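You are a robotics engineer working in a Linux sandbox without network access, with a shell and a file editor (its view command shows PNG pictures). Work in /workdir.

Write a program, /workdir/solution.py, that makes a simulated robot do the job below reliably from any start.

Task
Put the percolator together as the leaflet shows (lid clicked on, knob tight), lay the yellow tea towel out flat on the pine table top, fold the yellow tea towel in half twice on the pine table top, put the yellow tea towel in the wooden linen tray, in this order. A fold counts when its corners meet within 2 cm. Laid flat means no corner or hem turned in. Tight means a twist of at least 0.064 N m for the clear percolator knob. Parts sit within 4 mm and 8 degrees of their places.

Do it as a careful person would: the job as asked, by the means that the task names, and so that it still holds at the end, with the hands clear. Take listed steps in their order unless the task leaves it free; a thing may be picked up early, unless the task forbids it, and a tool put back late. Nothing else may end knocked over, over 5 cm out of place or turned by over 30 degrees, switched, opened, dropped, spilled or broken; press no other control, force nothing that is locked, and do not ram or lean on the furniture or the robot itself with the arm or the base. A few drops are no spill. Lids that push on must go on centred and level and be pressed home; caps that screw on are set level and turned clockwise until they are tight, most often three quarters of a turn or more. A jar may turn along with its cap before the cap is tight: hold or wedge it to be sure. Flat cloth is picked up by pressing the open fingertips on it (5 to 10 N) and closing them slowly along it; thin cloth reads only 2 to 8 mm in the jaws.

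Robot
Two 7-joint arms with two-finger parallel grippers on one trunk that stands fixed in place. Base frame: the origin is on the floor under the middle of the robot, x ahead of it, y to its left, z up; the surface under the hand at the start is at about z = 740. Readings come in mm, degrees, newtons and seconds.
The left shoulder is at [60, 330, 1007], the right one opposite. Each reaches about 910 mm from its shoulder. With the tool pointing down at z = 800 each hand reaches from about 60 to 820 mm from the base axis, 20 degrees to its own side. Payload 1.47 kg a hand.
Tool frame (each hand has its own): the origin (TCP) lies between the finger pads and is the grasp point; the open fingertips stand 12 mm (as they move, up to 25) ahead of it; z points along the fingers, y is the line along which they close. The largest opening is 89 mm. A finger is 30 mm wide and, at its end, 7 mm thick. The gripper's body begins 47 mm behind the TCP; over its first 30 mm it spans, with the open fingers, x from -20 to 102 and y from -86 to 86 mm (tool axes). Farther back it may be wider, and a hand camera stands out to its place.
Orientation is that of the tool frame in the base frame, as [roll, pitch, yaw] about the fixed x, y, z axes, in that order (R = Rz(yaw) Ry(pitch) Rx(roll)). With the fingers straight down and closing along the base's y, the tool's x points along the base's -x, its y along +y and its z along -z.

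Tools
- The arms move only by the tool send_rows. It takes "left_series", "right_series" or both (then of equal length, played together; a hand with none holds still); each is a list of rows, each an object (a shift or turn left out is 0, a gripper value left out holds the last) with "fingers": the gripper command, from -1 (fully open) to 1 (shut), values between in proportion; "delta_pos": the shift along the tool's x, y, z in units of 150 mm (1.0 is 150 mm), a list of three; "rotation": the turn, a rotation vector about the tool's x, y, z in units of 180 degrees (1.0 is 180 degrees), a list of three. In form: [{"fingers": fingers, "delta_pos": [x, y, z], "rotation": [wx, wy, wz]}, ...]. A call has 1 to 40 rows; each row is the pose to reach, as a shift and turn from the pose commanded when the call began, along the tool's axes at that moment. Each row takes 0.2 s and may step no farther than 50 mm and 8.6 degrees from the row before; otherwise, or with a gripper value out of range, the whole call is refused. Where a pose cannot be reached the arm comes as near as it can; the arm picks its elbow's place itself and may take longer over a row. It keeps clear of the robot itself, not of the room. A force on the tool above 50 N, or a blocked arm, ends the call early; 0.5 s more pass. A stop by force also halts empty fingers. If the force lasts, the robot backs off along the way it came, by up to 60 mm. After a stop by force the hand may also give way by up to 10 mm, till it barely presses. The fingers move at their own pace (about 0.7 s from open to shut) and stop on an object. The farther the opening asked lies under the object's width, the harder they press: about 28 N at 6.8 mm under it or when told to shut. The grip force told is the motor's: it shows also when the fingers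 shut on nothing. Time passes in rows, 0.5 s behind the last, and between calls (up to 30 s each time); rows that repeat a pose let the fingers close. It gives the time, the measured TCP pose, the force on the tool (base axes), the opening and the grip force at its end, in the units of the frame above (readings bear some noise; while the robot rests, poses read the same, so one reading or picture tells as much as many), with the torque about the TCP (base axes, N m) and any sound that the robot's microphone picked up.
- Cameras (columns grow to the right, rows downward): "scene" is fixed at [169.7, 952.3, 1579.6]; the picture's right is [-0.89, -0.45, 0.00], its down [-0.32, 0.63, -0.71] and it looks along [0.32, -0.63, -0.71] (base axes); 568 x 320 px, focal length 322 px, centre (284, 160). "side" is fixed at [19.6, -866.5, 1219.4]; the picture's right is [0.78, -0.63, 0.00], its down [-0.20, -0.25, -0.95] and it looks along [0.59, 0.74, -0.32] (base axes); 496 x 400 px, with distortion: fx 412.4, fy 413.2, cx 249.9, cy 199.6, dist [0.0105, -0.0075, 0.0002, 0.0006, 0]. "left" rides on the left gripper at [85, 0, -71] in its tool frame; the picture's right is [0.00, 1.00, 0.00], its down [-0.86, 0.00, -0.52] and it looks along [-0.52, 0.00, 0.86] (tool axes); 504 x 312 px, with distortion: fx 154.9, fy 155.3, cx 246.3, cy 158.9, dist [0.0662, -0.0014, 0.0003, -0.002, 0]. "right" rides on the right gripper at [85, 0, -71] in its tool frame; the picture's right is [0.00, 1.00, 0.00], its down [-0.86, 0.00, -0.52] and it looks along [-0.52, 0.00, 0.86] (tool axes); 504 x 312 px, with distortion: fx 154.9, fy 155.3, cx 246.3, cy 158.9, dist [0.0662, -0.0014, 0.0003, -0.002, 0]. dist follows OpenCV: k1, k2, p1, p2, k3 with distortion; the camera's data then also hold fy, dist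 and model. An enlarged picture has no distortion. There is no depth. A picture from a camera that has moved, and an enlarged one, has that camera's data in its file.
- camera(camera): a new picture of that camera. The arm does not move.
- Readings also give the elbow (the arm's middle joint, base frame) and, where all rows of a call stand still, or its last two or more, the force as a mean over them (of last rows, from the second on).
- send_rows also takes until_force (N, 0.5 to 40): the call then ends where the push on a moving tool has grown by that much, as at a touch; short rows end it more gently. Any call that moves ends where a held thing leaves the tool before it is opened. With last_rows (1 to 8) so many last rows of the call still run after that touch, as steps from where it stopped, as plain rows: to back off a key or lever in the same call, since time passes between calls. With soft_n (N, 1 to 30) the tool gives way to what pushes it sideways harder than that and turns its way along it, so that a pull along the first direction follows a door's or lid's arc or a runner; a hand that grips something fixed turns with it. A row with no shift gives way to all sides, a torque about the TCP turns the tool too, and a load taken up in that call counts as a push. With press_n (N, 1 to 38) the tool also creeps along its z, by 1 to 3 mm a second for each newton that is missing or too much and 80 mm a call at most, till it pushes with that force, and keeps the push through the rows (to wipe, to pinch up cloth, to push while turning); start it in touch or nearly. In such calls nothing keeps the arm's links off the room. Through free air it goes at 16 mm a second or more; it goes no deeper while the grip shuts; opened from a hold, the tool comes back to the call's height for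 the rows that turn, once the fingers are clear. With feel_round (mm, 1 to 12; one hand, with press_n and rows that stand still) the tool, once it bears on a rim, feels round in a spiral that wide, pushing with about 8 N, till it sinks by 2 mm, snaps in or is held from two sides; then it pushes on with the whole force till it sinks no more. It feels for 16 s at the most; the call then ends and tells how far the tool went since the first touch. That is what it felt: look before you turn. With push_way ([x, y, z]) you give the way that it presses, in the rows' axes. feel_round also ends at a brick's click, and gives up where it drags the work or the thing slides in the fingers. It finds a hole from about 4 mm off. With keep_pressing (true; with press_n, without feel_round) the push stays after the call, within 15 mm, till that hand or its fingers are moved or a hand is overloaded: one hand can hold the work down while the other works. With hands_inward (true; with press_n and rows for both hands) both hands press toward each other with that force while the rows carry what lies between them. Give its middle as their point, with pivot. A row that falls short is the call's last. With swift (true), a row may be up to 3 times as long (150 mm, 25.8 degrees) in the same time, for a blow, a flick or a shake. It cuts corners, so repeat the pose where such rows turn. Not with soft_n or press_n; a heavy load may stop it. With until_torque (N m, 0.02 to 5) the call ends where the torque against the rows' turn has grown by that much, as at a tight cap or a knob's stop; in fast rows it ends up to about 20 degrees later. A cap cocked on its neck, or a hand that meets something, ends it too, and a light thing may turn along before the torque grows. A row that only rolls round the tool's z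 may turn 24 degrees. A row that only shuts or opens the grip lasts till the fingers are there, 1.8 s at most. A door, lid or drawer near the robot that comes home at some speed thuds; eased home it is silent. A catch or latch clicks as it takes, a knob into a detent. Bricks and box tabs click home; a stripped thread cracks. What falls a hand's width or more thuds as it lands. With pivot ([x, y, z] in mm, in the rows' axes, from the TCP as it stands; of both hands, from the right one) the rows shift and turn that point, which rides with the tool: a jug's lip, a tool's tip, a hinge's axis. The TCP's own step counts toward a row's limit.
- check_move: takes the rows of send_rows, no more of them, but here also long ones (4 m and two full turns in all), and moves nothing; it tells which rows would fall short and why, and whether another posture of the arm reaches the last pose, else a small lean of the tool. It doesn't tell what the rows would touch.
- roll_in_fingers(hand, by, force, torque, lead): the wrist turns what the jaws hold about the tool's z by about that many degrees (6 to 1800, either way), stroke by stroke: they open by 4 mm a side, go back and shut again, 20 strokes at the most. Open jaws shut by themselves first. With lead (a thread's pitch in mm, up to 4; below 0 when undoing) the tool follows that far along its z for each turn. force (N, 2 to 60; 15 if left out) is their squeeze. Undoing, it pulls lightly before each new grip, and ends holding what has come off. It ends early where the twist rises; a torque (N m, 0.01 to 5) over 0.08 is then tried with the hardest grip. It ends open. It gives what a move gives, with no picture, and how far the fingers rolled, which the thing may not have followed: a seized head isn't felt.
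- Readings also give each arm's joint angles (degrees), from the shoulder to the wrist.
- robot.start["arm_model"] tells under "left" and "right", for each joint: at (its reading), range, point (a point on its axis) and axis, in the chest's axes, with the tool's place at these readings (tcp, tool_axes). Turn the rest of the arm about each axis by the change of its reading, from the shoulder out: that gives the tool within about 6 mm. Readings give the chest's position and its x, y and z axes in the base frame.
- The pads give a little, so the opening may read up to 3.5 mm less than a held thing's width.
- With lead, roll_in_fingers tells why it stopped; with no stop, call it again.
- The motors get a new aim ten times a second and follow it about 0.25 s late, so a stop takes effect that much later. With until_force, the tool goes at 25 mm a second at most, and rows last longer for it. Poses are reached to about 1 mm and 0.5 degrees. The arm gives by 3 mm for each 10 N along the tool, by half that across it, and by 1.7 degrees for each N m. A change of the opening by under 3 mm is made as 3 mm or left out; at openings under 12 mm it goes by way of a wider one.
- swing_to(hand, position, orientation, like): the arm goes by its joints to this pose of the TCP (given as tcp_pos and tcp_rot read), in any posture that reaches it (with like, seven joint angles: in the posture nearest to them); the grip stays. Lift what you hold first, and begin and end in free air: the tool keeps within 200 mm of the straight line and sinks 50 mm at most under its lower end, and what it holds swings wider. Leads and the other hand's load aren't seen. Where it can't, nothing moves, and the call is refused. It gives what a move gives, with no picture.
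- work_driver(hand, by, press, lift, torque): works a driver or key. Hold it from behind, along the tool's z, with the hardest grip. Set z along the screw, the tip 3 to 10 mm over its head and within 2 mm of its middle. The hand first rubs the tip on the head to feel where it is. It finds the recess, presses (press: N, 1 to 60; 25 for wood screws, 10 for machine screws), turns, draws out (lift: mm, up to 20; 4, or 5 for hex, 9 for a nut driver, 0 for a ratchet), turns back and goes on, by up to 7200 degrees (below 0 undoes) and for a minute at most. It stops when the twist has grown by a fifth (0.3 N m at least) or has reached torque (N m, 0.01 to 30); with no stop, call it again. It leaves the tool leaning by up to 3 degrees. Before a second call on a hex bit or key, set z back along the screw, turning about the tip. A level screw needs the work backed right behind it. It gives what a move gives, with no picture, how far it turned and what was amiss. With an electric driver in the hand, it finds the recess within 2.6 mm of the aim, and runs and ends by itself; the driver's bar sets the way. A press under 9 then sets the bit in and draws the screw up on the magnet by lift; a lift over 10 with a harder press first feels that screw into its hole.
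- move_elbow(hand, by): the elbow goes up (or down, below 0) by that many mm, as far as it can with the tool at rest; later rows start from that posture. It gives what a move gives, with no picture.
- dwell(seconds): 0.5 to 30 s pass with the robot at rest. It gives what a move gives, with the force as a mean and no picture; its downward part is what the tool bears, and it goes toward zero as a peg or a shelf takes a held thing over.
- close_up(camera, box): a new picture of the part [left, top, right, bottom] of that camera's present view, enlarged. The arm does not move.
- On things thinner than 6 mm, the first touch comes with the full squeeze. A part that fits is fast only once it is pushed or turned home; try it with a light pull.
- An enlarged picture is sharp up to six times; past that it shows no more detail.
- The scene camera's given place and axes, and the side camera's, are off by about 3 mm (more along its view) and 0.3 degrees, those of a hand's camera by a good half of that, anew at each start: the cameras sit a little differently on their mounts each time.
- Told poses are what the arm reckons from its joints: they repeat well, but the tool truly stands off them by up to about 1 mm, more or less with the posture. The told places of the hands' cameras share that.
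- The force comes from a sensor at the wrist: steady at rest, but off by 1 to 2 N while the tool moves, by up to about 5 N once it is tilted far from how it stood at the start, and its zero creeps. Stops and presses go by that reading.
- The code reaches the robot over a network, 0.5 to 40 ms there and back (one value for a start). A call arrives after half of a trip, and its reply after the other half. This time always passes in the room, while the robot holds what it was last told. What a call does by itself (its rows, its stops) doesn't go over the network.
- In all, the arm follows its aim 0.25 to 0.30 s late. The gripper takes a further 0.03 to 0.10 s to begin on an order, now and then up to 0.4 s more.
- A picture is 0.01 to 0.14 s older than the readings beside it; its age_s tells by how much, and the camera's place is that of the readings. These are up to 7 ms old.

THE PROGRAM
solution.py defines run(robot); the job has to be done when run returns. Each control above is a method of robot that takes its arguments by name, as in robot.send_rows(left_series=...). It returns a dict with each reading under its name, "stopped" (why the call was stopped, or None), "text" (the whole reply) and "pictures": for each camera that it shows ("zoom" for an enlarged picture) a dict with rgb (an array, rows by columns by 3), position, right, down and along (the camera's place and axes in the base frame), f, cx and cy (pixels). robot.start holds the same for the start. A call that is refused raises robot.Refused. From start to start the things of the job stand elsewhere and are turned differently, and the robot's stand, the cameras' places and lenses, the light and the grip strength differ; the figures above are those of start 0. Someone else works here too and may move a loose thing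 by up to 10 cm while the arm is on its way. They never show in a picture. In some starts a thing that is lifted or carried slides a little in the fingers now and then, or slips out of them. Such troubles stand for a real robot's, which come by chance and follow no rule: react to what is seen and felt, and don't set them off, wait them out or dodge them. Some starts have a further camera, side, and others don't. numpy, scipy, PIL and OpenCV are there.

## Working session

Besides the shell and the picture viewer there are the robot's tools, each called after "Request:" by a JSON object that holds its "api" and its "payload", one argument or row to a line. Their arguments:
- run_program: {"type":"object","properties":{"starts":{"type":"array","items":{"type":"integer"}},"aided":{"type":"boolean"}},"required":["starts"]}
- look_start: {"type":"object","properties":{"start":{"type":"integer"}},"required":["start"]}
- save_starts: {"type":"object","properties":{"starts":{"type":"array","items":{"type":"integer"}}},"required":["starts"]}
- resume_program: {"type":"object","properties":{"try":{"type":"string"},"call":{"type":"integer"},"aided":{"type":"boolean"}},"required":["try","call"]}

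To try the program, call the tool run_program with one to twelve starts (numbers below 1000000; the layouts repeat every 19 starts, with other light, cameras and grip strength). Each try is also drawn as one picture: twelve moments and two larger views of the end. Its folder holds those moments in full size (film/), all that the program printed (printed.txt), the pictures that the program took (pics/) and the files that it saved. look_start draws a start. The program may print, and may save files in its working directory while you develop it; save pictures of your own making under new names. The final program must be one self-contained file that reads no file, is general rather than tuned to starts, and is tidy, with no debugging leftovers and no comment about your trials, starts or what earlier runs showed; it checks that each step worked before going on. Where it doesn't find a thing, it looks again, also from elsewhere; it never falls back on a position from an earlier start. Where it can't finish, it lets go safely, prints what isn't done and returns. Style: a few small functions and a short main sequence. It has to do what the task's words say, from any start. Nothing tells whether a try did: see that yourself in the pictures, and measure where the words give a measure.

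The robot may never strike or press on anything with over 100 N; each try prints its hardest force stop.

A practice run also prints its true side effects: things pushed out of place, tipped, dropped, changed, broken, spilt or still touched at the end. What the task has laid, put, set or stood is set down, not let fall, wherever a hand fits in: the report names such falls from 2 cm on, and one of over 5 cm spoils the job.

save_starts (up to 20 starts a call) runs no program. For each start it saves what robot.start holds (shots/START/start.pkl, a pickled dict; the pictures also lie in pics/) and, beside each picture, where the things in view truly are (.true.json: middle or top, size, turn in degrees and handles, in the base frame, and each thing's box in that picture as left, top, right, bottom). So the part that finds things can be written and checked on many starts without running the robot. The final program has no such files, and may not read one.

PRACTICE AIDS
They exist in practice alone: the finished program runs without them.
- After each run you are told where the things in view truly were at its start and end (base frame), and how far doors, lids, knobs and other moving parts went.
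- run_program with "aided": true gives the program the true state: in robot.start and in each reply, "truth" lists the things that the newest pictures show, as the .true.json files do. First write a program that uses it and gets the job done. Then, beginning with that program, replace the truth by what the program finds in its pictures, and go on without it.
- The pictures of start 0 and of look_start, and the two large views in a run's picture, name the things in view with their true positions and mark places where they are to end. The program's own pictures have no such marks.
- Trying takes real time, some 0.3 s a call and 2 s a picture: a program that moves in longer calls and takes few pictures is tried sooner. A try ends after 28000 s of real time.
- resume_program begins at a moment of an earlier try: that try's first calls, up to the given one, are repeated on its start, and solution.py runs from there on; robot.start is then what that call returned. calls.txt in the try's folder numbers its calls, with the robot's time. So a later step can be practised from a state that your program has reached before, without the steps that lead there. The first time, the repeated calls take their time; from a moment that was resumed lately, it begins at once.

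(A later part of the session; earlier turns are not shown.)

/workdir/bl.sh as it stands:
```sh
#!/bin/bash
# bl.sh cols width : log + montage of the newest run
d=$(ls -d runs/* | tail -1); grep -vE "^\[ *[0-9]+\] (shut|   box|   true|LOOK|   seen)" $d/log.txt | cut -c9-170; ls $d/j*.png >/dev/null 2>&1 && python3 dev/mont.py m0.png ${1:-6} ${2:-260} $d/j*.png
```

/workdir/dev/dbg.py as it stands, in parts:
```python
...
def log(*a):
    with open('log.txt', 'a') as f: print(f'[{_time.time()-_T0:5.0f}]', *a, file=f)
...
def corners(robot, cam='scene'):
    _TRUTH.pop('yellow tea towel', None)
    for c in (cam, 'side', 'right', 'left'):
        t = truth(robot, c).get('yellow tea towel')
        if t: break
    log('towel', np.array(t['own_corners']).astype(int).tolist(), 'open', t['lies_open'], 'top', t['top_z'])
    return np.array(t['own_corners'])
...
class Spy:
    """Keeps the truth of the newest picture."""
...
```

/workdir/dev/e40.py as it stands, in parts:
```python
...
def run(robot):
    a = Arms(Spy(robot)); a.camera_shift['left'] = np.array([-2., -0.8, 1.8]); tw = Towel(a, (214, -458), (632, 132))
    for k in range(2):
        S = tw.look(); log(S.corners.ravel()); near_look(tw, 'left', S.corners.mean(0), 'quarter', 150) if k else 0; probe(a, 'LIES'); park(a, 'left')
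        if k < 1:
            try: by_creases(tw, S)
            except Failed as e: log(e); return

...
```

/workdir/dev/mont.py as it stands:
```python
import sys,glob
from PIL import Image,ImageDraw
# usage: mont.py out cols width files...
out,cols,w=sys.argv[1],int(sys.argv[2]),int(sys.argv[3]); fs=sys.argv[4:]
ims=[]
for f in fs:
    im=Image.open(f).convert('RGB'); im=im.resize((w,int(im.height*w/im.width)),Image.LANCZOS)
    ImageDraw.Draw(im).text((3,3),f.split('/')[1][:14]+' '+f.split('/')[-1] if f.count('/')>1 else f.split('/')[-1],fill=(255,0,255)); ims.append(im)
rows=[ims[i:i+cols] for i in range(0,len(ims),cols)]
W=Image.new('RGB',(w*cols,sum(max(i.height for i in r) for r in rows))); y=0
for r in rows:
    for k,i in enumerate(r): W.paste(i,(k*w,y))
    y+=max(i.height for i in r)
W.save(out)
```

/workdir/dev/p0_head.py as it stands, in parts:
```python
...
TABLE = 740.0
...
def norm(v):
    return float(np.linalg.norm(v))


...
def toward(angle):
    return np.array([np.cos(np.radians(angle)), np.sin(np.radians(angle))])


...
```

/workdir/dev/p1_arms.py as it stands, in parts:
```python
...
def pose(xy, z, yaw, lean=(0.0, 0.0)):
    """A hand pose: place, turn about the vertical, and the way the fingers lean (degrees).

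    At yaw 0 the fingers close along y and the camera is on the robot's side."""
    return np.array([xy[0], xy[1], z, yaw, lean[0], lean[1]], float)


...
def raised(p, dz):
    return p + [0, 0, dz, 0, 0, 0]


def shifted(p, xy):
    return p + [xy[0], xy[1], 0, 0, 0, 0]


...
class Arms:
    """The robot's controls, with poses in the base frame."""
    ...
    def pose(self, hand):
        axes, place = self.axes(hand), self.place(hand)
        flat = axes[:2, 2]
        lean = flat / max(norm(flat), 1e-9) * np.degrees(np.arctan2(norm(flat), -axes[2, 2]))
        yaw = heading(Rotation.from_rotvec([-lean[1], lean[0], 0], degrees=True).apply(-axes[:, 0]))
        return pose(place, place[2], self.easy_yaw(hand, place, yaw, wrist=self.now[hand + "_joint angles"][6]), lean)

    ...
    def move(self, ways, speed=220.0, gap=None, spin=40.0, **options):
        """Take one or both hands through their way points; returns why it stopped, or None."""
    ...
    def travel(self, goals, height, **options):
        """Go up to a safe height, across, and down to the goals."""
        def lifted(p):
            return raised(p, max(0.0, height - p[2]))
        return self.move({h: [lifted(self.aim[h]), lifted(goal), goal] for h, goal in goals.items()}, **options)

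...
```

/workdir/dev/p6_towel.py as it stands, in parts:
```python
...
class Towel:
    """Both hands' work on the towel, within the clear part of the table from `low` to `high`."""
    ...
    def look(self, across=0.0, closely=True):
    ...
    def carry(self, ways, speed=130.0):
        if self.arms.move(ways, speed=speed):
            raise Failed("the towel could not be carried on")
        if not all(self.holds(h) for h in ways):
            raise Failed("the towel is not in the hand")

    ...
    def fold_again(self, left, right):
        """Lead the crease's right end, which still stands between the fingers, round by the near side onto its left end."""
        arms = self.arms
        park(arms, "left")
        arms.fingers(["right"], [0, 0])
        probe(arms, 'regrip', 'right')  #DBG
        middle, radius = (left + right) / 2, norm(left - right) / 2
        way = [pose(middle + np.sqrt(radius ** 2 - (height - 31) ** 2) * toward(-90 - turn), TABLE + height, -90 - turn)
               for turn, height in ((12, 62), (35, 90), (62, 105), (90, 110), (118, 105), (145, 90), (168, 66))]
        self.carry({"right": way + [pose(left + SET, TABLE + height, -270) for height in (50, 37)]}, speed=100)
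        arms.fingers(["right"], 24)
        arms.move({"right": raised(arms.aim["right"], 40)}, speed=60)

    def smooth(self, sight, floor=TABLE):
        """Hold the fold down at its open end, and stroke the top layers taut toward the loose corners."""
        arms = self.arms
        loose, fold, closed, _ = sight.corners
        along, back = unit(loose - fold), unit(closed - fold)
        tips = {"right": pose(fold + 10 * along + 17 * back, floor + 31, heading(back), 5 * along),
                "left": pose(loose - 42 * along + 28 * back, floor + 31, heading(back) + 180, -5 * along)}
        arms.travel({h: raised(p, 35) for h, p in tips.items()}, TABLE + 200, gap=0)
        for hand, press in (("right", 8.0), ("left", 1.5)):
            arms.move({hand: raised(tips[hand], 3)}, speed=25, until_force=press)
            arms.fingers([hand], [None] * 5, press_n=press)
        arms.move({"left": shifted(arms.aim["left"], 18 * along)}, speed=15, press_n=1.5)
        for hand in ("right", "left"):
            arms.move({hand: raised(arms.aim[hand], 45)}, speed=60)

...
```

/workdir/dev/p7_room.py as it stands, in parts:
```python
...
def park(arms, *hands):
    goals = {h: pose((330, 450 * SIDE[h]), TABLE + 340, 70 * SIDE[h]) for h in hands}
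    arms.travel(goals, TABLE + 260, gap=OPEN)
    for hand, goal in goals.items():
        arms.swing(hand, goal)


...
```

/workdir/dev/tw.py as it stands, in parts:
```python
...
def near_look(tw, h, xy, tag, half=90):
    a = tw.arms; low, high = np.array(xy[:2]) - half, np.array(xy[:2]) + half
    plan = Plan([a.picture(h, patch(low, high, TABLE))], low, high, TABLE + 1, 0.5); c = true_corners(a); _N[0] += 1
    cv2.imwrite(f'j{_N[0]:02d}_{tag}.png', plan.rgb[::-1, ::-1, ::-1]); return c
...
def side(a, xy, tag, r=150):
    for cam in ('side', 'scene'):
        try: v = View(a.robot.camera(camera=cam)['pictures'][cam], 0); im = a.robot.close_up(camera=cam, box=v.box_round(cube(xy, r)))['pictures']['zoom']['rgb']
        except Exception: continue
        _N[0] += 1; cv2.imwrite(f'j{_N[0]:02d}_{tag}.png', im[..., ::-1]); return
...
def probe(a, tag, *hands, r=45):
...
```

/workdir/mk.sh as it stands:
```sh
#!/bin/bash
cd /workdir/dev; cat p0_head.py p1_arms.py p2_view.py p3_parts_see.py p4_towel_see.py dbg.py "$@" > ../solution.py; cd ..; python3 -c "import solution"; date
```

```bash
cd /workdir && cat dev/e45.py dev/e44.py dev/e21.py dev/tw.py dev/dbg.py dev/v.py dev/r.py
```

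```text
def run(robot):
    a = Arms(Spy(robot)); tw = Towel(a, (214, -458), (632, 132)); h = 'right'
    right = a.aim[h][:2].copy(); middle = np.array([479., -123]); R = norm(right - middle); left = 2 * middle - right; probe(a, 'half')
    def at(turn, height, slack=0, lean=0): return pose(middle + (np.sqrt(R ** 2 - (height - 31) ** 2) - slack) * toward(-90 - turn), TABLE + height, -90 - turn, lean * toward(-180 - turn))
    def arc(hs, **k): return [at(t, z, **k) for t, z in zip((12, 35, 62, 90, 118, 145, 168), hs)]
    base = (62, 90, 105, 110, 105, 90, 66); end = [at(176.5, 50, 2), at(176.5, 37, 3)]
    def back():
        tw.carry({h: arc(base)[::-1] + [at(0, 50), at(0, 33)]}, speed=120); probe(a, 'back')
    def over(tag, way, speed=100):
        tw.carry({h: way}, speed=speed); probe(a, tag); side(a, np.r_[middle + [-80, 110], 750], tag, 115)
    over('base', arc(base) + end)
    over('lifted', [at(176, 100), at(176, 170), at(176, 100)] + end)
    back(); over('low', arc((48, 58, 62, 62, 62, 58, 50)) + end)
    back(); over('high', arc((80, 130, 170, 185, 170, 130, 80)) + end)
    back(); over('lean', arc(base, lean=-35) + end)
def run(robot):
    a = Arms(Spy(robot)); a.camera_shift['left'] = np.array([-2., -0.8, 1.8]); tw = Towel(a, (214, -458), (632, 132))
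    park(a, 'left'); tray = tw.tray = Tray(a, np.array([392., -571.])); tray.home = np.array([396., -347.]), 4.0
    cloth(tw, 1)
    park(a, 'left'); tray.find(); tray.slide(*tray.home); near_look(tw, 'right', tray.middle, 'home', 160); probe(a, 'home'); park(a, 'right')
def cloth(tw, rounds=9, stage=0):
    a = tw.arms; tray = tw.tray
    park(a, 'right'); by_hem = False
    for _ in range(rounds):
        try:
            S = tw.look()
            if S.is_box(LONG, SHORT, 12):
                log('FOLD1'); stage = 1; park(a, 'left'); ends = tw.fold_once(S); tw.fold_again(*ends); park(a, 'right')
                S = tw.look(); probe(a, 'folded'); near_look(tw, 'left', S.corners.mean(0), 'folded', 140)
                if S.is_box(LONG / 2 + 3, SHORT / 2 + 3, 30):
                    park(a, 'left'); tw.smooth(S); park(a, 'right', 'left'); probe(a, 'smoothed')
                    tray.find(); tray.slide(np.array([410., S.corners[:, 1].min() - 25 - TRAY_LENGTH / 2]), 90.0); park(a, 'right')
                    S = tw.look(); near_look(tw, 'left', S.corners.mean(0), 'smoothed', 140); park(a, 'left')
                    log('AWAY'); tw.put_in(S, tray.middle, tray.yaw); park(a, 'right', 'left')
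                    S = tw.look_in(tray.middle); probe(a, 'in'); near_look(tw, 'left', tray.middle, 'in', 160); park(a, 'left')
                    if S.is_box(LONG / 2 + 3, SHORT / 2 + 3, 30):
                        tw.smooth(S, TABLE + 6); park(a, 'right', 'left'); S = tw.look_in(tray.middle); probe(a, 'end'); near_look(tw, 'left', tray.middle, 'end', 160)
                    log('DONE', a.now['t']); return
            else:
                tw.hem_helps = not (stage or by_hem and S.mask.sum() < 0.68 * LONG * SHORT)
                stage, by_hem = 0, False
                by_hem = tw.spread(S)
        except Failed as trouble:
            log('TROUBLE', trouble); tw.let_go()
        park(a, 'right', 'left')
        if a.now['t'] > LIMIT: break
    tw.look()
BITE = 38.0; LIMIT = 520; STACK = 5.3; SET = np.array([-13., -3.])
_N = [0]; _LAST = []
def mark(spots):
    if not _LAST: return
    im, px, f = _LAST
    for s in spots.values():
        for k in (-1, 1):
            c = s.pose[:2] + k * (s.gap / 2 + 3) * toward(s.pose[3] + 90); cv2.line(im, px(c - 15 * toward(s.pose[3])), px(c + 15 * toward(s.pose[3])), (0, 0, 0), 4)
    cv2.imwrite(f, im[::-1, ::-1, ::-1])
def towel_truth(arms, *cams):
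    for c in cams:
        try: arms.robot.camera(camera=c)
        except Exception: continue
    return true_corners(arms)
def true_corners(arms):
    for t in arms.robot.seen:
        if t['name'] == 'yellow tea towel':
            log('   true', np.array(t['own_corners']).astype(int).tolist(), 'open', t['lies_open'], 'top', t['top_z']); return np.array(t['own_corners'])
def draw(tw, S, tag=''):
    plan = S.plan; c = true_corners(tw.arms) if hasattr(tw.arms.robot, 'seen') else None
    _N[0] += 1
    np.savez_compressed(f'q{_N[0]:02d}_{tag}.npz', rgb=plan.rgb, seen=plan.seen, low=plan.low, zone=np.r_[tw.low, tw.high], true=c if c is not None else np.zeros(0))
    im = plan.rgb.copy()
    q = np.clip(((S.outline - plan.low) / plan.cell).round().astype(int), 0, np.array(im.shape[:2]) - 1); im[q[:, 0], q[:, 1]] = (0, 0, 255)
    px = lambda w: tuple(int(k) for k in ((w[:2] - plan.low) / plan.cell)[::-1])
    for t in S.tips: cv2.line(im, px(t.point), px(t.point + 30 * toward(t.inward)), (255, 0, 0), 2)
    for k in ([] if c is None else c): cv2.circle(im, px(k), 6, (0, 120, 0) if k[2] < 748 else (255, 0, 255), 2)
    hems = S.long_hems(); cv2.polylines(im, [np.array([px(k) for k in S.corners])], True, (255, 0, 255), 1)
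    for h in hems[:1]: cv2.line(im, px(h[1].point), px(h[2].point), (0, 255, 255) if h[0] > 0.7 else (90, 90, 90), 2)
    cv2.imwrite(f'p{_N[0]:02d}_{tag}.png', im[::-1, ::-1, ::-1]); _LAST[:] = [im, px, f'p{_N[0]:02d}_{tag}.png']
    log(f'LOOK{_N[0]}', tag, 'area', round(S.mask.sum() / LONG / SHORT, 3), 'hems', [round(h[0], 2) for h in hems[:3]])
def true_zone(a, robot, move=True):
    pc = Percolator(a); a.swing('left', pc.upright((400, 330), TABLE + 440)); persist(pc.calibrate)
    T = {t['name']: t for t in robot.start['truth']}
    a.swing('left', pose((380, 330), 1080, 45)); a.swing('right', pose((380, -330), 1080, -45))
    T.update(truth(robot, 'right', 'left'))
    a.move({'right': pose((430, -50), 1100, -20)}); T.update(truth(robot, 'right'))
    x0 = T['pine table top']['top'][0] - 405
    D = T['draining tray']; ang = np.radians(D['yaw'] + 90)
    left = min(D['centre'][1] - 135 * np.cos(ang) - 105 * abs(np.sin(ang)), T['percolator pot']['centre'][1] - 145)
    width = min(590, left - (T['pine table top']['top'][1] - 497 - 190 + 225))
    L = T['linen box']; c = np.array(L['top'][:2]); ang = L['yaw'] + 90
    g = c + toward(ang - 90) * 109.5
    yaw = a.easy_yaw('right', g, ang, 180, wrist=0)
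    if move:
        a.travel({'right': pose(g, 785, yaw)}, 900, gap=45); a.fingers(['right'], 0)
        a.move({'right': pose([x0 + 180, left - width - 222], 786, yaw - ang)}, speed=100); a.fingers(['right'], 45); a.move({'right': raised(a.aim['right'], 120)})
    F = T['percolator leaflet']; c = np.array(F['centre'][:2]); foot = c[0] - 96.5; ang = F['yaw'] + 90
    front = foot - 210 * abs(np.sin(np.radians(ang))); want = x0 + 15 + 375
    if front < want and move:
        goal = min(foot + 40, max(want, foot + 3))
        def at(x, zz): return {h: pose((x, c[1] - 30 + 110 * SIDE[h]), zz, 20 * SIDE[h]) for h in HANDS}
        x = foot - 140 * abs(np.sin(np.radians(ang))) - 30
        a.travel(at(x, 772), 950, gap=0); a.move(at(goal - 13, 772), speed=50); a.move(at(goal - 30, 950))
        front = goal
    tw = Towel(a, (x0, left - width), (front, left)); log('zone', tw.low, tw.high); tw.tray = np.array([x0 + 180, left - width - 112.5])
    return tw
def jaws(a, h, tag, r=38):
    v = a.picture(h, cube(a.place(h) - [0, 0, 25], r) * [1, 1, 1]); _N[0] += 1
    cv2.imwrite(f'j{_N[0]:02d}_{tag}.png', v.rgb[..., ::-1])
def near_look(tw, h, xy, tag, half=90):
    a = tw.arms; low, high = np.array(xy[:2]) - half, np.array(xy[:2]) + half
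    plan = Plan([a.picture(h, patch(low, high, TABLE))], low, high, TABLE + 1, 0.5); c = true_corners(a); _N[0] += 1
    cv2.imwrite(f'j{_N[0]:02d}_{tag}.png', plan.rgb[::-1, ::-1, ::-1]); return c
def rect(S):
    box = cv2.boxPoints(cv2.minAreaRect(S.outline.astype(np.float32)))
    box = box[np.argsort(box[:, 0])]
    near, far = [p[np.argsort(-p[:, 1])] for p in (box[:2], box[2:])]
    def snap(p):
        t = min(S.tips, key=lambda t: norm(t.point - p)); return t.point if norm(t.point - p) < 25 else p
    return np.array([snap(p) for p in (*near, *far)])   # near left, near right, far left, far right
def side(a, xy, tag, r=150):
    for cam in ('side', 'scene'):
        try: v = View(a.robot.camera(camera=cam)['pictures'][cam], 0); im = a.robot.close_up(camera=cam, box=v.box_round(cube(xy, r)))['pictures']['zoom']['rgb']
        except Exception: continue
        _N[0] += 1; cv2.imwrite(f'j{_N[0]:02d}_{tag}.png', im[..., ::-1]); return
def room_truth(a, front, right, drainer):
    a.robot.camera(camera='left'); T = {t['name']: t for t in a.robot.seen}; o = []
    if 'pine table top' in T: t = T['pine table top']['top']; o += [front - t[0] + 405, right - t[1] + 497]
    log('ROOM', *[round(k) for k in o], drainer)
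def probe(a, tag, *hands, r=45):
    for c in ('scene', 'side', 'right', 'left'):
        try: a.robot.camera(camera=c)
        except Exception: continue
        t = [t for t in a.robot.seen if t['name'] == 'yellow tea towel']
        if t: break
    c = np.array(t[0]['own_corners']) if t else np.zeros((4, 3))
    log('P', tag.ljust(8), '<%d>' % round(np.linalg.norm(c[:, None] - c, axis=2).max()), ' '.join(','.join(str(int(k)) for k in p).ljust(13) for p in t[0]['own_corners']) if t else '', '|', *[f"{h[0]} {','.join(str(int(k)) for k in a.place(h))} g{a.gap(h):.1f} F{a.force(h)[2]:.0f} T{a.now[h + '_ft_torque'][0]:.2f},{a.now[h + '_ft_torque'][1]:.2f}" for h in hands])
    for h in hands: jaws(a, h, tag + '_' + h[0], r)
import time as _time, pickle as _pickle
np.set_printoptions(precision=1, suppress=True, linewidth=200)
_T0 = _time.time()
def log(*a):
    with open('log.txt', 'a') as f: print(f'[{_time.time()-_T0:5.0f}]', *a, file=f)
def say(arms, tag, *hands):
    n = arms.now
    for h in hands or HANDS:
        log(tag, 't', n['t'], h[0], arms.pose(h), 'F', arms.force(h), 'gap', arms.gap(h), n[h + '_gripper_force'], 'q', np.array(n[h + '_joint angles']).round(0).astype(int), (n['stopped'] or '')[:90], *[f'{k[:25]}: {str(v)[:110]}' for k, v in n.items() if ('reach' in k and k.startswith(h)) or 'sound' in k or 'hear' in k])
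_TRUTH = {}
def truth(robot, *cams):
    for c in cams:
        r = robot.camera(camera=c)
        for t in r.get('truth', []): _TRUTH[t['name']] = t
    return _TRUTH
def corners(robot, cam='scene'):
    _TRUTH.pop('yellow tea towel', None)
    for c in (cam, 'side', 'right', 'left'):
        t = truth(robot, c).get('yellow tea towel')
        if t: break
    log('towel', np.array(t['own_corners']).astype(int).tolist(), 'open', t['lies_open'], 'top', t['top_z'])
    return np.array(t['own_corners'])
def cube(c, r):
    return np.array(c, float) + np.array([[i, j, k] for i in (-1, 1) for j in (-1, 1) for k in (-1, 1)]) * r
def snap(arms, cam, c, r):
    try:
        v = View(arms.robot.camera(camera=cam)['pictures'][cam]); return arms.robot.close_up(camera=cam, box=v.box_round(cube(c, r)))
    except Exception as e: log('snap', e)
class Spy:
    """Keeps the truth of the newest picture."""
    def __init__(self, robot): self._r = robot; self.seen = []
    def __getattr__(self, k):
        f = getattr(self._r, k)
        if k != 'camera': return f
        def g(**kw):
            r = f(**kw); self.seen = r.get('truth', []); return r
        return g
def knob_truth(a):
    T = truth(a.robot, 'left'); log('    ', [(k[-4:], T[k]['centre'], T[k]['yaw'], T[k]['tilt'], T[k]['foot_top_z'][0]) for k in ('clear percolator knob', 'percolator lid', 'percolator pot') if k in T])
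F1 = 17.0; F2 = 16.0; BIAS = 3.0; BITE = 38.0; BITE2 = 42.0; LIMIT = 520; IN = (18, 151, 6, 6)
def run(robot):
    a = Arms(Spy(robot)); pc = Percolator(a); a.swing('left', pc.upright((400, 330), TABLE + 440)); persist(pc.calibrate)
    tray, low, high = make_room(a, pc.places['pot']); log('ZONE', np.r_[low, high], a.camera_shift['left'], a.now['t'])
    tw = Towel(a, low, high); tw.tray = tray
    if ROUNDS: cloth(tw, ROUNDS)
    park(a, 'left'); tray.find(); tray.slide(*tray.home); near_look(tw, 'right', tray.middle, 'home', 160); park(a, 'right')
ROUNDS = 10
```

Request:
{"api": "resume_program", "payload": {
  "try": "069_start6",
  "call": 175,
  "aided": true
}}

```text
start 6: the program ran to its end; ended at 392 s after 29 calls; force stops 0; side effects: linen box was pushed out of place; check towel is still touched; picture: runs/070_start6/film.png
truly, at the start (base frame, mm): percolator pot middle [581.0, 331.0, 802.0], turned 137.0 degrees; pump stem middle [401.0, 176.0, 808.0], turned -89.0 degrees; grounds basket middle [397.0, 269.0, 764.0], turned -89.0 degrees; spreader plate middle [291.0, 190.0, 750.0], turned -89.0 degrees; percolator lid middle [294.0, 315.0, 756.0], turned -89.0 degrees; clear percolator knob middle [400.0, 358.0, 758.0], turned -89.0 degrees; yellow tea towel middle [452.0, -98.0, 767.0], its own corners [[369.0, -162.0, 741.0], [423.0, -44.0, 741.0], [389.0, -29.0, 741.0], [539.0, -188.0, 741.0]], 20% lying open; pine table top top [620.0, -52.0, 740.0], turned 90.0 degrees; linen box top [396.0, -347.0, 746.0], turned -86.0 degrees; draining tray middle [343.0, 265.0, 746.0], turned -89.0 degrees; percolator leaflet middle [687.0, -55.0, 873.0], turned -92.0 degrees; wooden linen tray middle [396.0, -347.0,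 762.0], turned -86.0 degrees
truly, at the end (base frame, mm): percolator pot middle [581.0, 331.0, 802.0], turned 137.0 degrees; pump stem middle [401.0, 176.0, 808.0], turned -89.0 degrees; grounds basket middle [397.0, 269.0, 764.0], turned -89.0 degrees; spreader plate middle [291.0, 190.0, 750.0], turned -89.0 degrees; percolator lid middle [294.0, 315.0, 756.0], turned -89.0 degrees; clear percolator knob middle [400.0, 358.0, 758.0], turned -89.0 degrees; yellow tea towel middle [409.0, -12.0, 744.0], its own corners [[334.0, 96.0, 749.0], [336.0, 94.0, 743.0], [335.0, 97.0, 741.0], [328.0, 74.0, 749.0]], 27% lying open; pine table top top [620.0, -52.0, 740.0], turned 90.0 degrees; linen box top [392.0, -571.0, 746.0], turned -90.0 degrees; draining tray middle [343.0, 265.0, 746.0], turned -89.0 degrees; percolator leaflet middle [726.0, -52.0, 873.0], turned -90.0 degrees; swivel spout middle [650.0, 505.0, 792.0], turned -90.0 degrees; nylon bearing ring middle [555.0, 605.0, 744.0], turned -90.0 degrees
```

```bash
cd /workdir && ./bl.sh 5 320
```

```text
P half     <440> 329,-345,747  329,83,743    328,95,741    331,-342,745  |
P base     <27> 337,106,747   331,96,743    330,98,741    324,82,747    |
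P lifted   <151> 477,62,743    331,92,743    330,98,741    458,62,742    |
P back     <441> 331,-344,741  330,91,743    330,97,741    330,-330,742  |
P low      <30> 340,107,748   333,99,743    332,101,741   323,82,746    |
P back     <441> 331,-344,745  334,91,743    334,97,741    331,-332,742  |
P high     <82> 350,25,744    334,91,743    334,97,741    347,16,744    |
P back     <432> 328,-330,748  335,91,743    334,97,741    334,-335,749  |
P lean     <25> 334,96,749    336,94,743    335,97,741    328,74,749    |
```

View /workdir/m0.png

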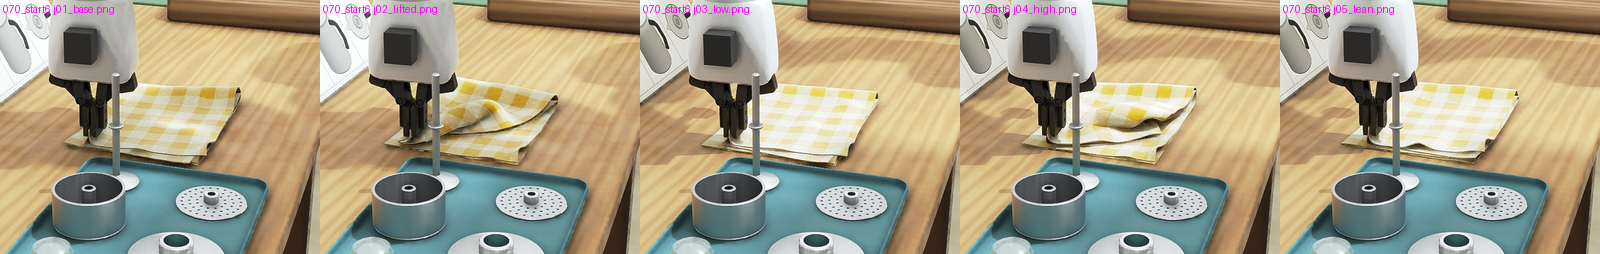

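```bash
cd /workdir && cat > dev/e46.py <<'EOF'
def run(robot):
    a = Arms(Spy(robot)); tw = Towel(a, (214, -458), (632, 132)); h = 'right'
    right = a.aim[h][:2].copy(); middle = np.array([479., -123]); R = norm(right - middle); left = 2 * middle - right
    def at(turn, height, slack=0, lead=0): return pose(middle + (np.sqrt(R ** 2 - (height - 31) ** 2) - slack) * toward(-90 - turn), TABLE + height, -90 - turn - lead)
    T = (12, 35, 62, 90, 118, 145, 168)
    def arc(hs, slack=0, lead=0): return [at(t, z, slack * np.sin(np.radians(t)), lead * np.sin(np.radians(t))) for t, z in zip(T, hs)]
    base = (62, 90, 105, 110, 105, 90, 66); end = [at(176.5, 50, 2), at(176.5, 37, 3)]
    def back():
        tw.carry({h: arc(base)[::-1] + [at(0, 50), at(0, 33)]}, speed=120)
    def over(tag, way, speed=100, pic=True):
        tw.carry({h: way}, speed=speed); probe(a, tag)
        if pic: side(a, np.r_[middle + [-130, 0], 750], tag, 40)
    over('base', arc(base) + end)
    for dy in (12, 24, 0, -12): over('y%d' % dy, [shifted(end[1], (0, dy))], 40)
    back(); over('short', arc(base, 25) + [at(176.5, 50, 15), at(176.5, 37, 15)])
    back(); over('slack', arc(base, 70) + end)
    back(); over('beyond', arc(base) + [at(185, 50, 2), at(195, 45, 2)] + end[1:])
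EOF
./mk.sh p6_towel.py p7_room.py tw.py e21.py e46.py
```

```text
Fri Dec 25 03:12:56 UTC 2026
```

Request:
{"api": "resume_program", "payload": {
  "try": "069_start6",
  "call": 175,
  "aided": true
}}

```text
start 6: the program ran to its end; ended at 391 s after 37 calls; force stops 0; side effects: linen box was pushed out of place; check towel is still touched; picture: runs/071_start6/film.png
truly, at the start (base frame, mm): percolator pot middle [581.0, 331.0, 802.0], turned 137.0 degrees; pump stem middle [401.0, 176.0, 808.0], turned -89.0 degrees; grounds basket middle [397.0, 269.0, 764.0], turned -89.0 degrees; spreader plate middle [291.0, 190.0, 750.0], turned -89.0 degrees; percolator lid middle [294.0, 315.0, 756.0], turned -89.0 degrees; clear percolator knob middle [400.0, 358.0, 758.0], turned -89.0 degrees; yellow tea towel middle [452.0, -98.0, 767.0], its own corners [[369.0, -162.0, 741.0], [423.0, -44.0, 741.0], [389.0, -29.0, 741.0], [539.0, -188.0, 741.0]], 20% lying open; pine table top top [620.0, -52.0, 740.0], turned 90.0 degrees; linen box top [396.0, -347.0, 746.0], turned -86.0 degrees; draining tray middle [343.0, 265.0, 746.0], turned -89.0 degrees; percolator leaflet middle [687.0, -55.0, 873.0], turned -92.0 degrees; wooden linen tray middle [396.0, -347.0, 762.0], turned -86.0 degrees
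truly, at the end (base frame, mm): percolator pot middle [581.0, 331.0, 802.0], turned 137.0 degrees; pump stem middle [401.0, 176.0, 808.0], turned -89.0 degrees; grounds basket middle [397.0, 269.0, 764.0], turned -89.0 degrees; spreader plate middle [291.0, 190.0, 750.0], turned -89.0 degrees; percolator lid middle [294.0, 315.0, 756.0], turned -89.0 degrees; clear percolator knob middle [400.0, 358.0, 758.0], turned -89.0 degrees; yellow tea towel middle [415.0, -4.0, 745.0], its own corners [[369.0, 122.0, 741.0], [314.0, 75.0, 743.0], [312.0, 81.0, 741.0], [352.0, 98.0, 742.0]], 27% lying open; pine table top top [620.0, -52.0, 740.0], turned 90.0 degrees; linen box top [392.0, -571.0, 746.0], turned -90.0 degrees; draining tray middle [343.0, 265.0, 746.0], turned -89.0 degrees; percolator leaflet middle [726.0, -52.0, 873.0], turned -90.0 degrees; nylon bearing ring middle [555.0, 605.0, 744.0], turned -90.0 degrees; swivel spout middle [650.0, 505.0, 792.0], turned -90.0 degrees
```

```bash
cd /workdir && ./bl.sh 4 380
```

```text
P base     <27> 337,106,747   331,96,743    330,98,741    324,82,747    |
P y12      <28> 344,115,748   337,105,743   337,107,741   330,91,748    |
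P y24      <28> 346,119,748   339,108,743   339,111,741   329,97,748    |
P y0       <28> 349,116,748   339,108,743   339,111,741   332,94,747    |
P y-12     <26> 353,113,748   340,107,743   339,111,741   338,92,750    |
P short    <46> 336,86,753    343,98,743    342,102,741   322,61,746    |
P slack    <36> 333,94,750    344,99,743    343,101,741   324,71,746    |
P beyond   <72> 369,122,741   314,75,743    312,81,741    352,98,742    |
```

View /workdir/m0.png

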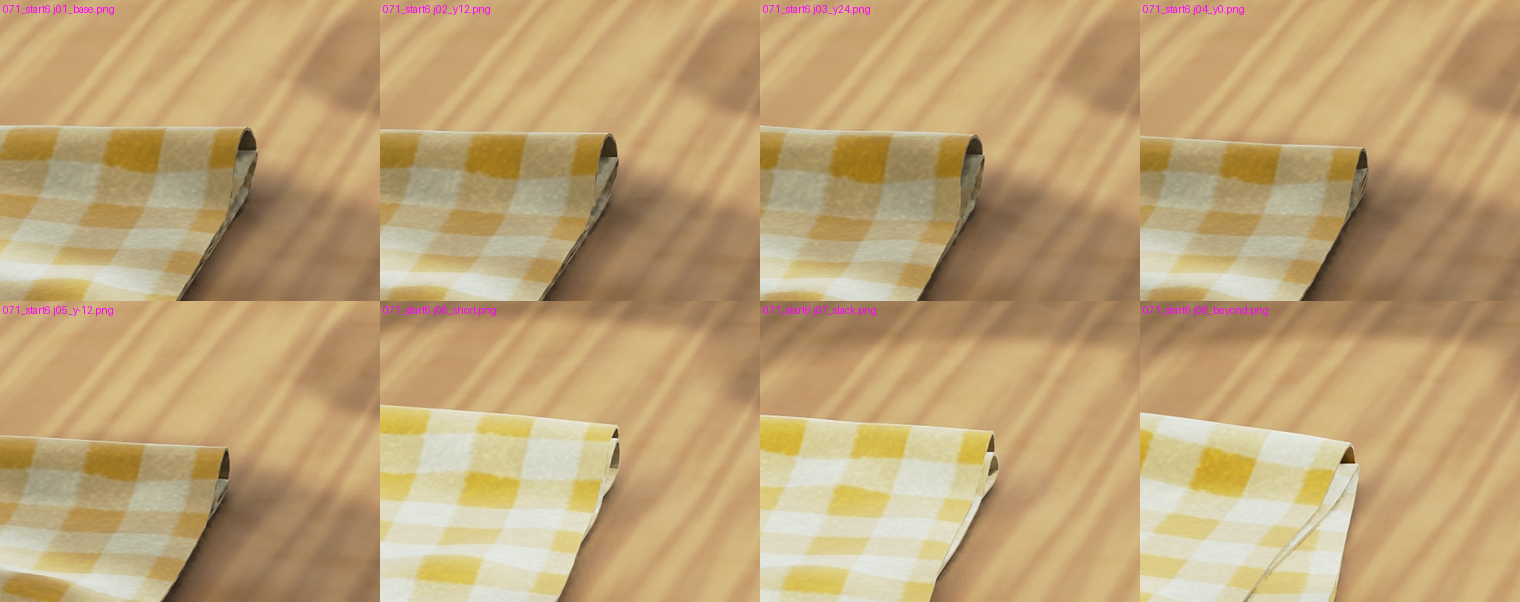

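```bash
cd /workdir && cat > dev/e47.py <<'EOF'
def run(robot):
    a = Arms(Spy(robot)); a.camera_shift['left'] = np.array([-2., -0.8, 1.8]); tw = Towel(a, (214, -458), (632, 132)); h = 'right'
    right = a.aim[h][:2].copy(); middle = np.array([479., -123])
    tw.fold_again(2 * middle - right, right); park(a, 'right')
    for k in range(3):
        S = tw.look(); probe(a, 'pre%d' % k); log(S.corners.ravel()); park(a, 'left'); side(a, np.r_[S.corners[1] + [0, 15], 750], 'n%d' % k, 35)
        tw.smooth(S); park(a, 'right', 'left')
    S = tw.look(); probe(a, 'end'); near_look(tw, 'left', S.corners.mean(0), 'end', 140);  park(a, 'left'); side(a, np.r_[S.corners[1] + [0, 15], 750], 'n3', 35)
EOF
./mk.sh p6_towel.py p7_room.py tw.py e21.py e47.py
```

```text
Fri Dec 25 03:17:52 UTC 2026
```

Request:
{"api": "resume_program", "payload": {
  "try": "069_start6",
  "call": 175,
  "aided": true
}}

```text
start 6: the program ran to its end; ended at 462 s after 87 calls; force stops 0; side effects: linen box was pushed out of place; picture: runs/072_start6/film.png
truly, at the start (base frame, mm): percolator pot middle [581.0, 331.0, 802.0], turned 137.0 degrees; pump stem middle [401.0, 176.0, 808.0], turned -89.0 degrees; grounds basket middle [397.0, 269.0, 764.0], turned -89.0 degrees; spreader plate middle [291.0, 190.0, 750.0], turned -89.0 degrees; percolator lid middle [294.0, 315.0, 756.0], turned -89.0 degrees; clear percolator knob middle [400.0, 358.0, 758.0], turned -89.0 degrees; yellow tea towel middle [452.0, -98.0, 767.0], its own corners [[369.0, -162.0, 741.0], [423.0, -44.0, 741.0], [389.0, -29.0, 741.0], [539.0, -188.0, 741.0]], 20% lying open; pine table top top [620.0, -52.0, 740.0], turned 90.0 degrees; linen box top [396.0, -347.0, 746.0],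 turned -86.0 degrees; draining tray middle [343.0, 265.0, 746.0], turned -89.0 degrees; percolator leaflet middle [687.0, -55.0, 873.0], turned -92.0 degrees; wooden linen tray middle [396.0, -347.0, 762.0], turned -86.0 degrees
truly, at the end (base frame, mm): percolator pot middle [581.0, 331.0, 802.0], turned 137.0 degrees; pump stem middle [401.0, 176.0, 808.0], turned -89.0 degrees; grounds basket middle [397.0, 269.0, 764.0], turned -89.0 degrees; spreader plate middle [291.0, 190.0, 750.0], turned -89.0 degrees; percolator lid middle [294.0, 315.0, 756.0], turned -89.0 degrees; clear percolator knob middle [400.0, 358.0, 758.0], turned -89.0 degrees; yellow tea towel middle [406.0, -6.0, 743.0], its own corners [[335.0, 106.0, 747.0], [330.0, 97.0, 743.0], [330.0, 99.0, 741.0], [323.0, 91.0, 745.0]], 26% lying open; pine table top top [620.0, -52.0, 740.0], turned 90.0 degrees; linen box top [392.0, -571.0, 746.0], turned -90.0 degrees; wooden linen tray middle [392.0, -571.0, 762.0], turned -90.0 degrees; draining tray middle [343.0, 265.0, 746.0], turned -89.0 degrees; swivel spout middle [650.0, 505.0, 792.0], turned -90.0 degrees; nylon bearing ring middle [555.0, 605.0, 744.0], turned -90.0 degrees
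```

```bash
cd /workdir && ./bl.sh 5 320
```

```text
P regrip   <440> 329,-345,747  329,83,743    328,95,741    331,-342,745  | r 479,-322,771 g2.3 F0 T-0.06,0.03
P pre0     <29> 335,105,748   330,96,743    330,98,741    321,80,748    |
[ 316.5  110.9  327.8 -117.3  492.1 -122.9  497.    97.3]
P pre1     <21> 335,105,747   330,96,743    330,99,741    322,88,745    |
[ 314.   112.2  327.3 -117.3  491.2 -121.7  496.4   96.9]
P pre2     <21> 335,106,747   330,97,743    330,99,741    322,90,745    |
[ 314.2  111.4  327.6 -116.8  491.7 -121.2  496.9   99.4]
P end      <19> 335,106,747   330,97,743    330,99,741    323,91,745    |
```

View /workdir/m0.png

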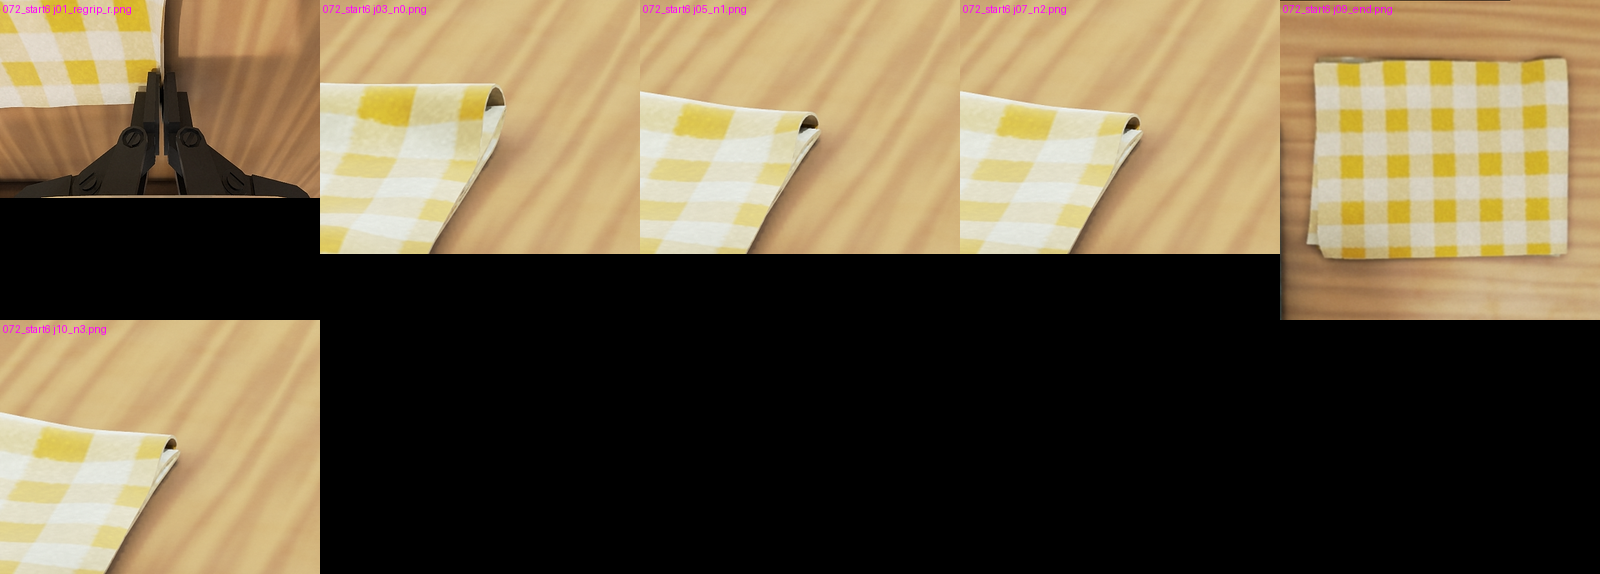

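```bash
cd /workdir && python3 - <<'EOF'
import re
s=open('dev/p6_towel.py').read()
s=s.replace("""TABLE + height, -90 - turn)
               for turn, height in ((12, 62), (35, 90), (62, 105), (90, 110), (118, 105), (145, 90), (168, 66))]
        self.carry({"right": way + [pose(left + SET, TABLE + height, -270) for height in (50, 37)]}, speed=100)""",
"""TABLE + height, -90 - turn,
                    lean * toward(-turn))
               for turn, height, lean in ((12, 62, 0), (35, 90, 15), (62, 105, 30), (90, 110, 35), (118, 105, 35), (145, 88, 35), (168, 62, 35))]
        self.carry({"right": way + [pose(left + SET + [12, 0], TABLE + 45, -270, (-35, 0)), pose(left + SET, TABLE + 37, -270)]}, speed=100)
        probe(arms, 'over')  #DBG""")
s=s.replace("""        arms.travel({h: raised(p, 35) for h, p in tips.items()}, TABLE + 200, gap=0)
        for hand, press""","""        arms.travel({"left": raised(tips["left"], 35), "right": shifted(raised(tips["right"], 26), -22 * along)}, TABLE + 200, gap=0)
        arms.move({"right": raised(tips["right"], 4)}, speed=25)
        for hand, press""")
s=s.replace("arms.move({hand: raised(tips[hand], 3)}, speed=25, until_force=press)","arms.move({hand: raised(tips[hand], 2)}, speed=25, until_force=press)")
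open('dev/p6_towel.py','w').write(s)
s=open('dev/e47.py').read().replace('range(3)','range(2)')
open('dev/e47.py','w').write(s)
EOF
./mk.sh p6_towel.py p7_room.py tw.py e21.py e47.py
```

```text
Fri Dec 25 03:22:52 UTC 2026
```

Request:
{"api": "resume_program", "payload": {
  "try": "069_start6",
  "call": 175,
  "aided": true
}}

```text
start 6: the program ran to its end; ended at 432 s after 70 calls; force stops 0; side effects: linen box was pushed out of place; picture: runs/073_start6/film.png
truly, at the start (base frame, mm): percolator pot middle [581.0, 331.0, 802.0], turned 137.0 degrees; pump stem middle [401.0, 176.0, 808.0], turned -89.0 degrees; grounds basket middle [397.0, 269.0, 764.0], turned -89.0 degrees; spreader plate middle [291.0, 190.0, 750.0], turned -89.0 degrees; percolator lid middle [294.0, 315.0, 756.0], turned -89.0 degrees; clear percolator knob middle [400.0, 358.0, 758.0], turned -89.0 degrees; yellow tea towel middle [452.0, -98.0, 767.0], its own corners [[369.0, -162.0, 741.0], [423.0, -44.0, 741.0], [389.0, -29.0, 741.0], [539.0, -188.0, 741.0]], 20% lying open; pine table top top [620.0, -52.0, 740.0], turned 90.0 degrees; linen box top [396.0, -347.0, 746.0], turned -86.0 degrees; draining tray middle [343.0, 265.0, 746.0], turned -89.0 degrees; percolator leaflet middle [687.0, -55.0, 873.0], turned -92.0 degrees; wooden linen tray middle [396.0, -347.0, 762.0], turned -86.0 degrees
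truly, at the end (base frame, mm): percolator pot middle [581.0, 331.0, 802.0], turned 137.0 degrees; pump stem middle [401.0, 176.0, 808.0], turned -89.0 degrees; grounds basket middle [397.0, 269.0, 764.0], turned -89.0 degrees; spreader plate middle [291.0, 190.0, 750.0], turned -89.0 degrees; percolator lid middle [294.0, 315.0, 756.0], turned -89.0 degrees; clear percolator knob middle [400.0, 358.0, 758.0], turned -89.0 degrees; yellow tea towel middle [403.0, -3.0, 744.0], its own corners [[328.0, 108.0, 747.0], [332.0, 101.0, 743.0], [331.0, 104.0, 741.0], [324.0, 100.0, 748.0]], 27% lying open; pine table top top [620.0, -52.0, 740.0], turned 90.0 degrees; linen box top [392.0, -571.0, 746.0], turned -90.0 degrees; wooden linen tray middle [392.0, -571.0, 762.0], turned -90.0 degrees; draining tray middle [343.0, 265.0, 746.0], turned -89.0 degrees; nylon bearing ring middle [555.0, 605.0, 744.0], turned -90.0 degrees; swivel spout middle [650.0, 505.0, 792.0], turned -90.0 degrees
```

```bash
cd /workdir && ./bl.sh 5 320
```

```text
P regrip   <440> 329,-345,747  329,83,743    328,95,741    331,-342,745  | r 479,-322,771 g2.3 F0 T-0.06,0.03
P over     <19> 328,100,748   332,94,743    331,96,741    321,82,748    |
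P pre0     <19> 327,99,748    331,94,743    331,96,741    321,82,749    |
[ 315.1  106.5  324.2 -120.5  490.  -125.4  497.2   93.1]
P pre1     <11> 327,103,747   331,97,743    330,100,741   322,95,747    |
[ 314.2  109.   323.7 -116.7  489.  -123.   497.9   97.8]
P end      <11> 328,108,747   332,101,743   331,104,741   324,100,748   |
```

View /workdir/m0.png

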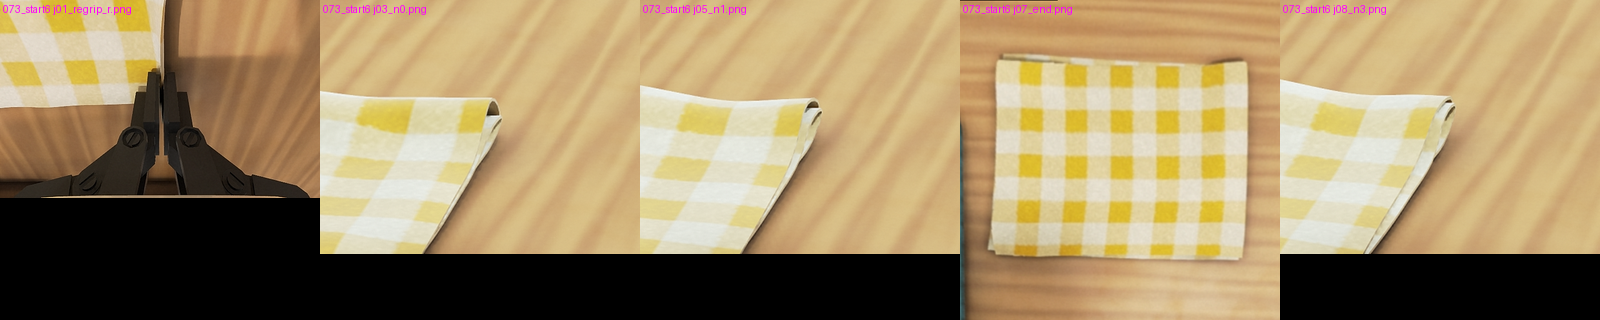

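```bash
cd /workdir && ./mk.sh p6_towel.py p7_room.py tw.py e21.py e44.py
```

```text
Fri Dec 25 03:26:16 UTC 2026
```

Request:
{"api": "resume_program", "payload": {
  "try": "047_start6",
  "call": 141,
  "aided": true
}}

```text
start 6: the program ran to its end; ended at 542 s after 164 calls; force stops 1, the hardest at 60 N; side effects: none; picture: runs/074_start6/film.png
truly, at the start (base frame, mm): percolator pot middle [581.0, 331.0, 802.0], turned 137.0 degrees; pump stem middle [401.0, 176.0, 808.0], turned -89.0 degrees; grounds basket middle [397.0, 269.0, 764.0], turned -89.0 degrees; spreader plate middle [291.0, 190.0, 750.0], turned -89.0 degrees; percolator lid middle [294.0, 315.0, 756.0], turned -89.0 degrees; clear percolator knob middle [400.0, 358.0, 758.0], turned -89.0 degrees; yellow tea towel middle [452.0, -98.0, 767.0], its own corners [[369.0, -162.0, 741.0], [423.0, -44.0, 741.0], [389.0, -29.0, 741.0], [539.0, -188.0, 741.0]], 20% lying open; pine table top top [620.0, -52.0, 740.0], turned 90.0 degrees; linen box top [396.0, -347.0, 746.0], turned -86.0 degrees; draining tray middle [343.0, 265.0, 746.0], turned -89.0 degrees; percolator leaflet middle [687.0, -55.0, 873.0], turned -92.0 degrees; wooden linen tray middle [396.0, -347.0, 762.0], turned -86.0 degrees
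truly, at the end (base frame, mm): percolator pot middle [581.0, 331.0, 802.0], turned 137.0 degrees; pump stem middle [401.0, 176.0, 808.0], turned -89.0 degrees; grounds basket middle [397.0, 269.0, 764.0], turned -89.0 degrees; spreader plate middle [291.0, 190.0, 750.0], turned -89.0 degrees; percolator lid middle [294.0, 315.0, 756.0], turned -89.0 degrees; clear percolator knob middle [400.0, 358.0, 758.0], turned -89.0 degrees; yellow tea towel middle [401.0, -343.0, 749.0], its own corners [[502.0, -258.0, 756.0], [499.0, -259.0, 748.0], [501.0, -260.0, 747.0], [496.0, -259.0, 757.0]], 26% lying open; pine table top top [620.0, -52.0, 740.0], turned 90.0 degrees; linen box top [395.0, -347.0, 746.0], turned -86.0 degrees; wooden linen tray middle [395.0, -347.0, 762.0], turned -86.0 degrees; draining tray middle [343.0, 265.0, 746.0], turned -89.0 degrees; swivel spout middle [650.0, 505.0, 792.0], turned -90.0 degrees; nylon bearing ring middle [555.0, 605.0, 744.0], turned -90.0 degrees
```

```bash
cd /workdir && ./bl.sh 5 320
```

```text
TRAY 0.54 [ 392. -577.] 0.0 [ 0. -6.  0.]
FOLD1
P half     <440> 328,-346,747  330,83,743    329,94,741    331,-342,745  |
P regrip   <440> 328,-346,747  330,82,743    329,94,741    331,-342,745  | r 479,-322,770 g2.3 F0 T-0.09,0.03
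P over     <20> 328,99,748    332,94,743    332,96,741    321,81,748    |
P folded   <21> 327,99,748    332,94,743    332,96,741    320,80,748    |
P smoothed <13> 327,104,747   331,98,743    331,101,741   322,95,748    |
TRAY 0.53 [ 392. -577.] 0.0 [ 0. -6.  0.]
wall t 398.6 r [ 392.1 -686.1  790.8 -180.    -0.1    0.1] F [-0.2  1.1  0.3] gap 6.0 27.2 q [-62  20  15 124  -8  37 -41] 
TRAY 0.59 [ 414.  -297.9] 88.0 [ 4.  -3.9 -2. ]
AWAY
P down     <13> 327,103,747   332,98,743    332,100,741   323,94,748    | l 479,73,761 g63.6 F24 T0.21,0.51 r 471,-93,762 g63.2 F24 T-0.26,0.43
P lift     <11> 314,96,748    318,92,743    318,94,741    313,88,749    | l 449,75,783 g7.2 F1 T0.02,0.00 r 442,-92,784 g7.5 F-0 T-0.01,0.07
P hang     <26> 232,-190,814  246,-200,814  253,-197,810  228,-198,818  |
P laid     <14> 337,-194,757  337,-198,748  339,-195,747  337,-203,758  |
P in       <14> 329,-195,757  329,-199,748  331,-196,747  329,-204,758  |
STOP send_rows t 486.1 l [ 356.1 -232.6  812.   183.4    0.2   -4.8] F [ 0.1 -0.1  0.3] gap 0.0 22.8 q [-74 -63 113  85  63  69  33] stopped in row 8 (right hand)
STOP send_rows t 486.1 r [ 360.2 -416.6  802.2    2.8    0.5    2.4] F [ 0.9 -0.4  1.4] gap 0.0 0.0 q [  54  -40  -79  156  -53   48 -162] stopped in row 8 (right
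P end      <12> 332,-178,756  332,-182,748  334,-179,747  332,-185,757  |
DONE 508.8
TRAY 0.62 [ 414.  -289.9] 91.0 [-1.   0.1  0. ]
wall t 526.7 r [ 523.  -287.8  791.1  -88.9    0.1    0. ] F [0.9 0.3 0.5] gap 6.0 27.9 q [-35  20  40 129 -22  37 -70] 
TRAY 0.62 [ 394. -347.] 5.0 [-1.  0.  1.]
P home     <11> 502,-258,756  499,-259,748  501,-260,747  496,-259,757  |
```

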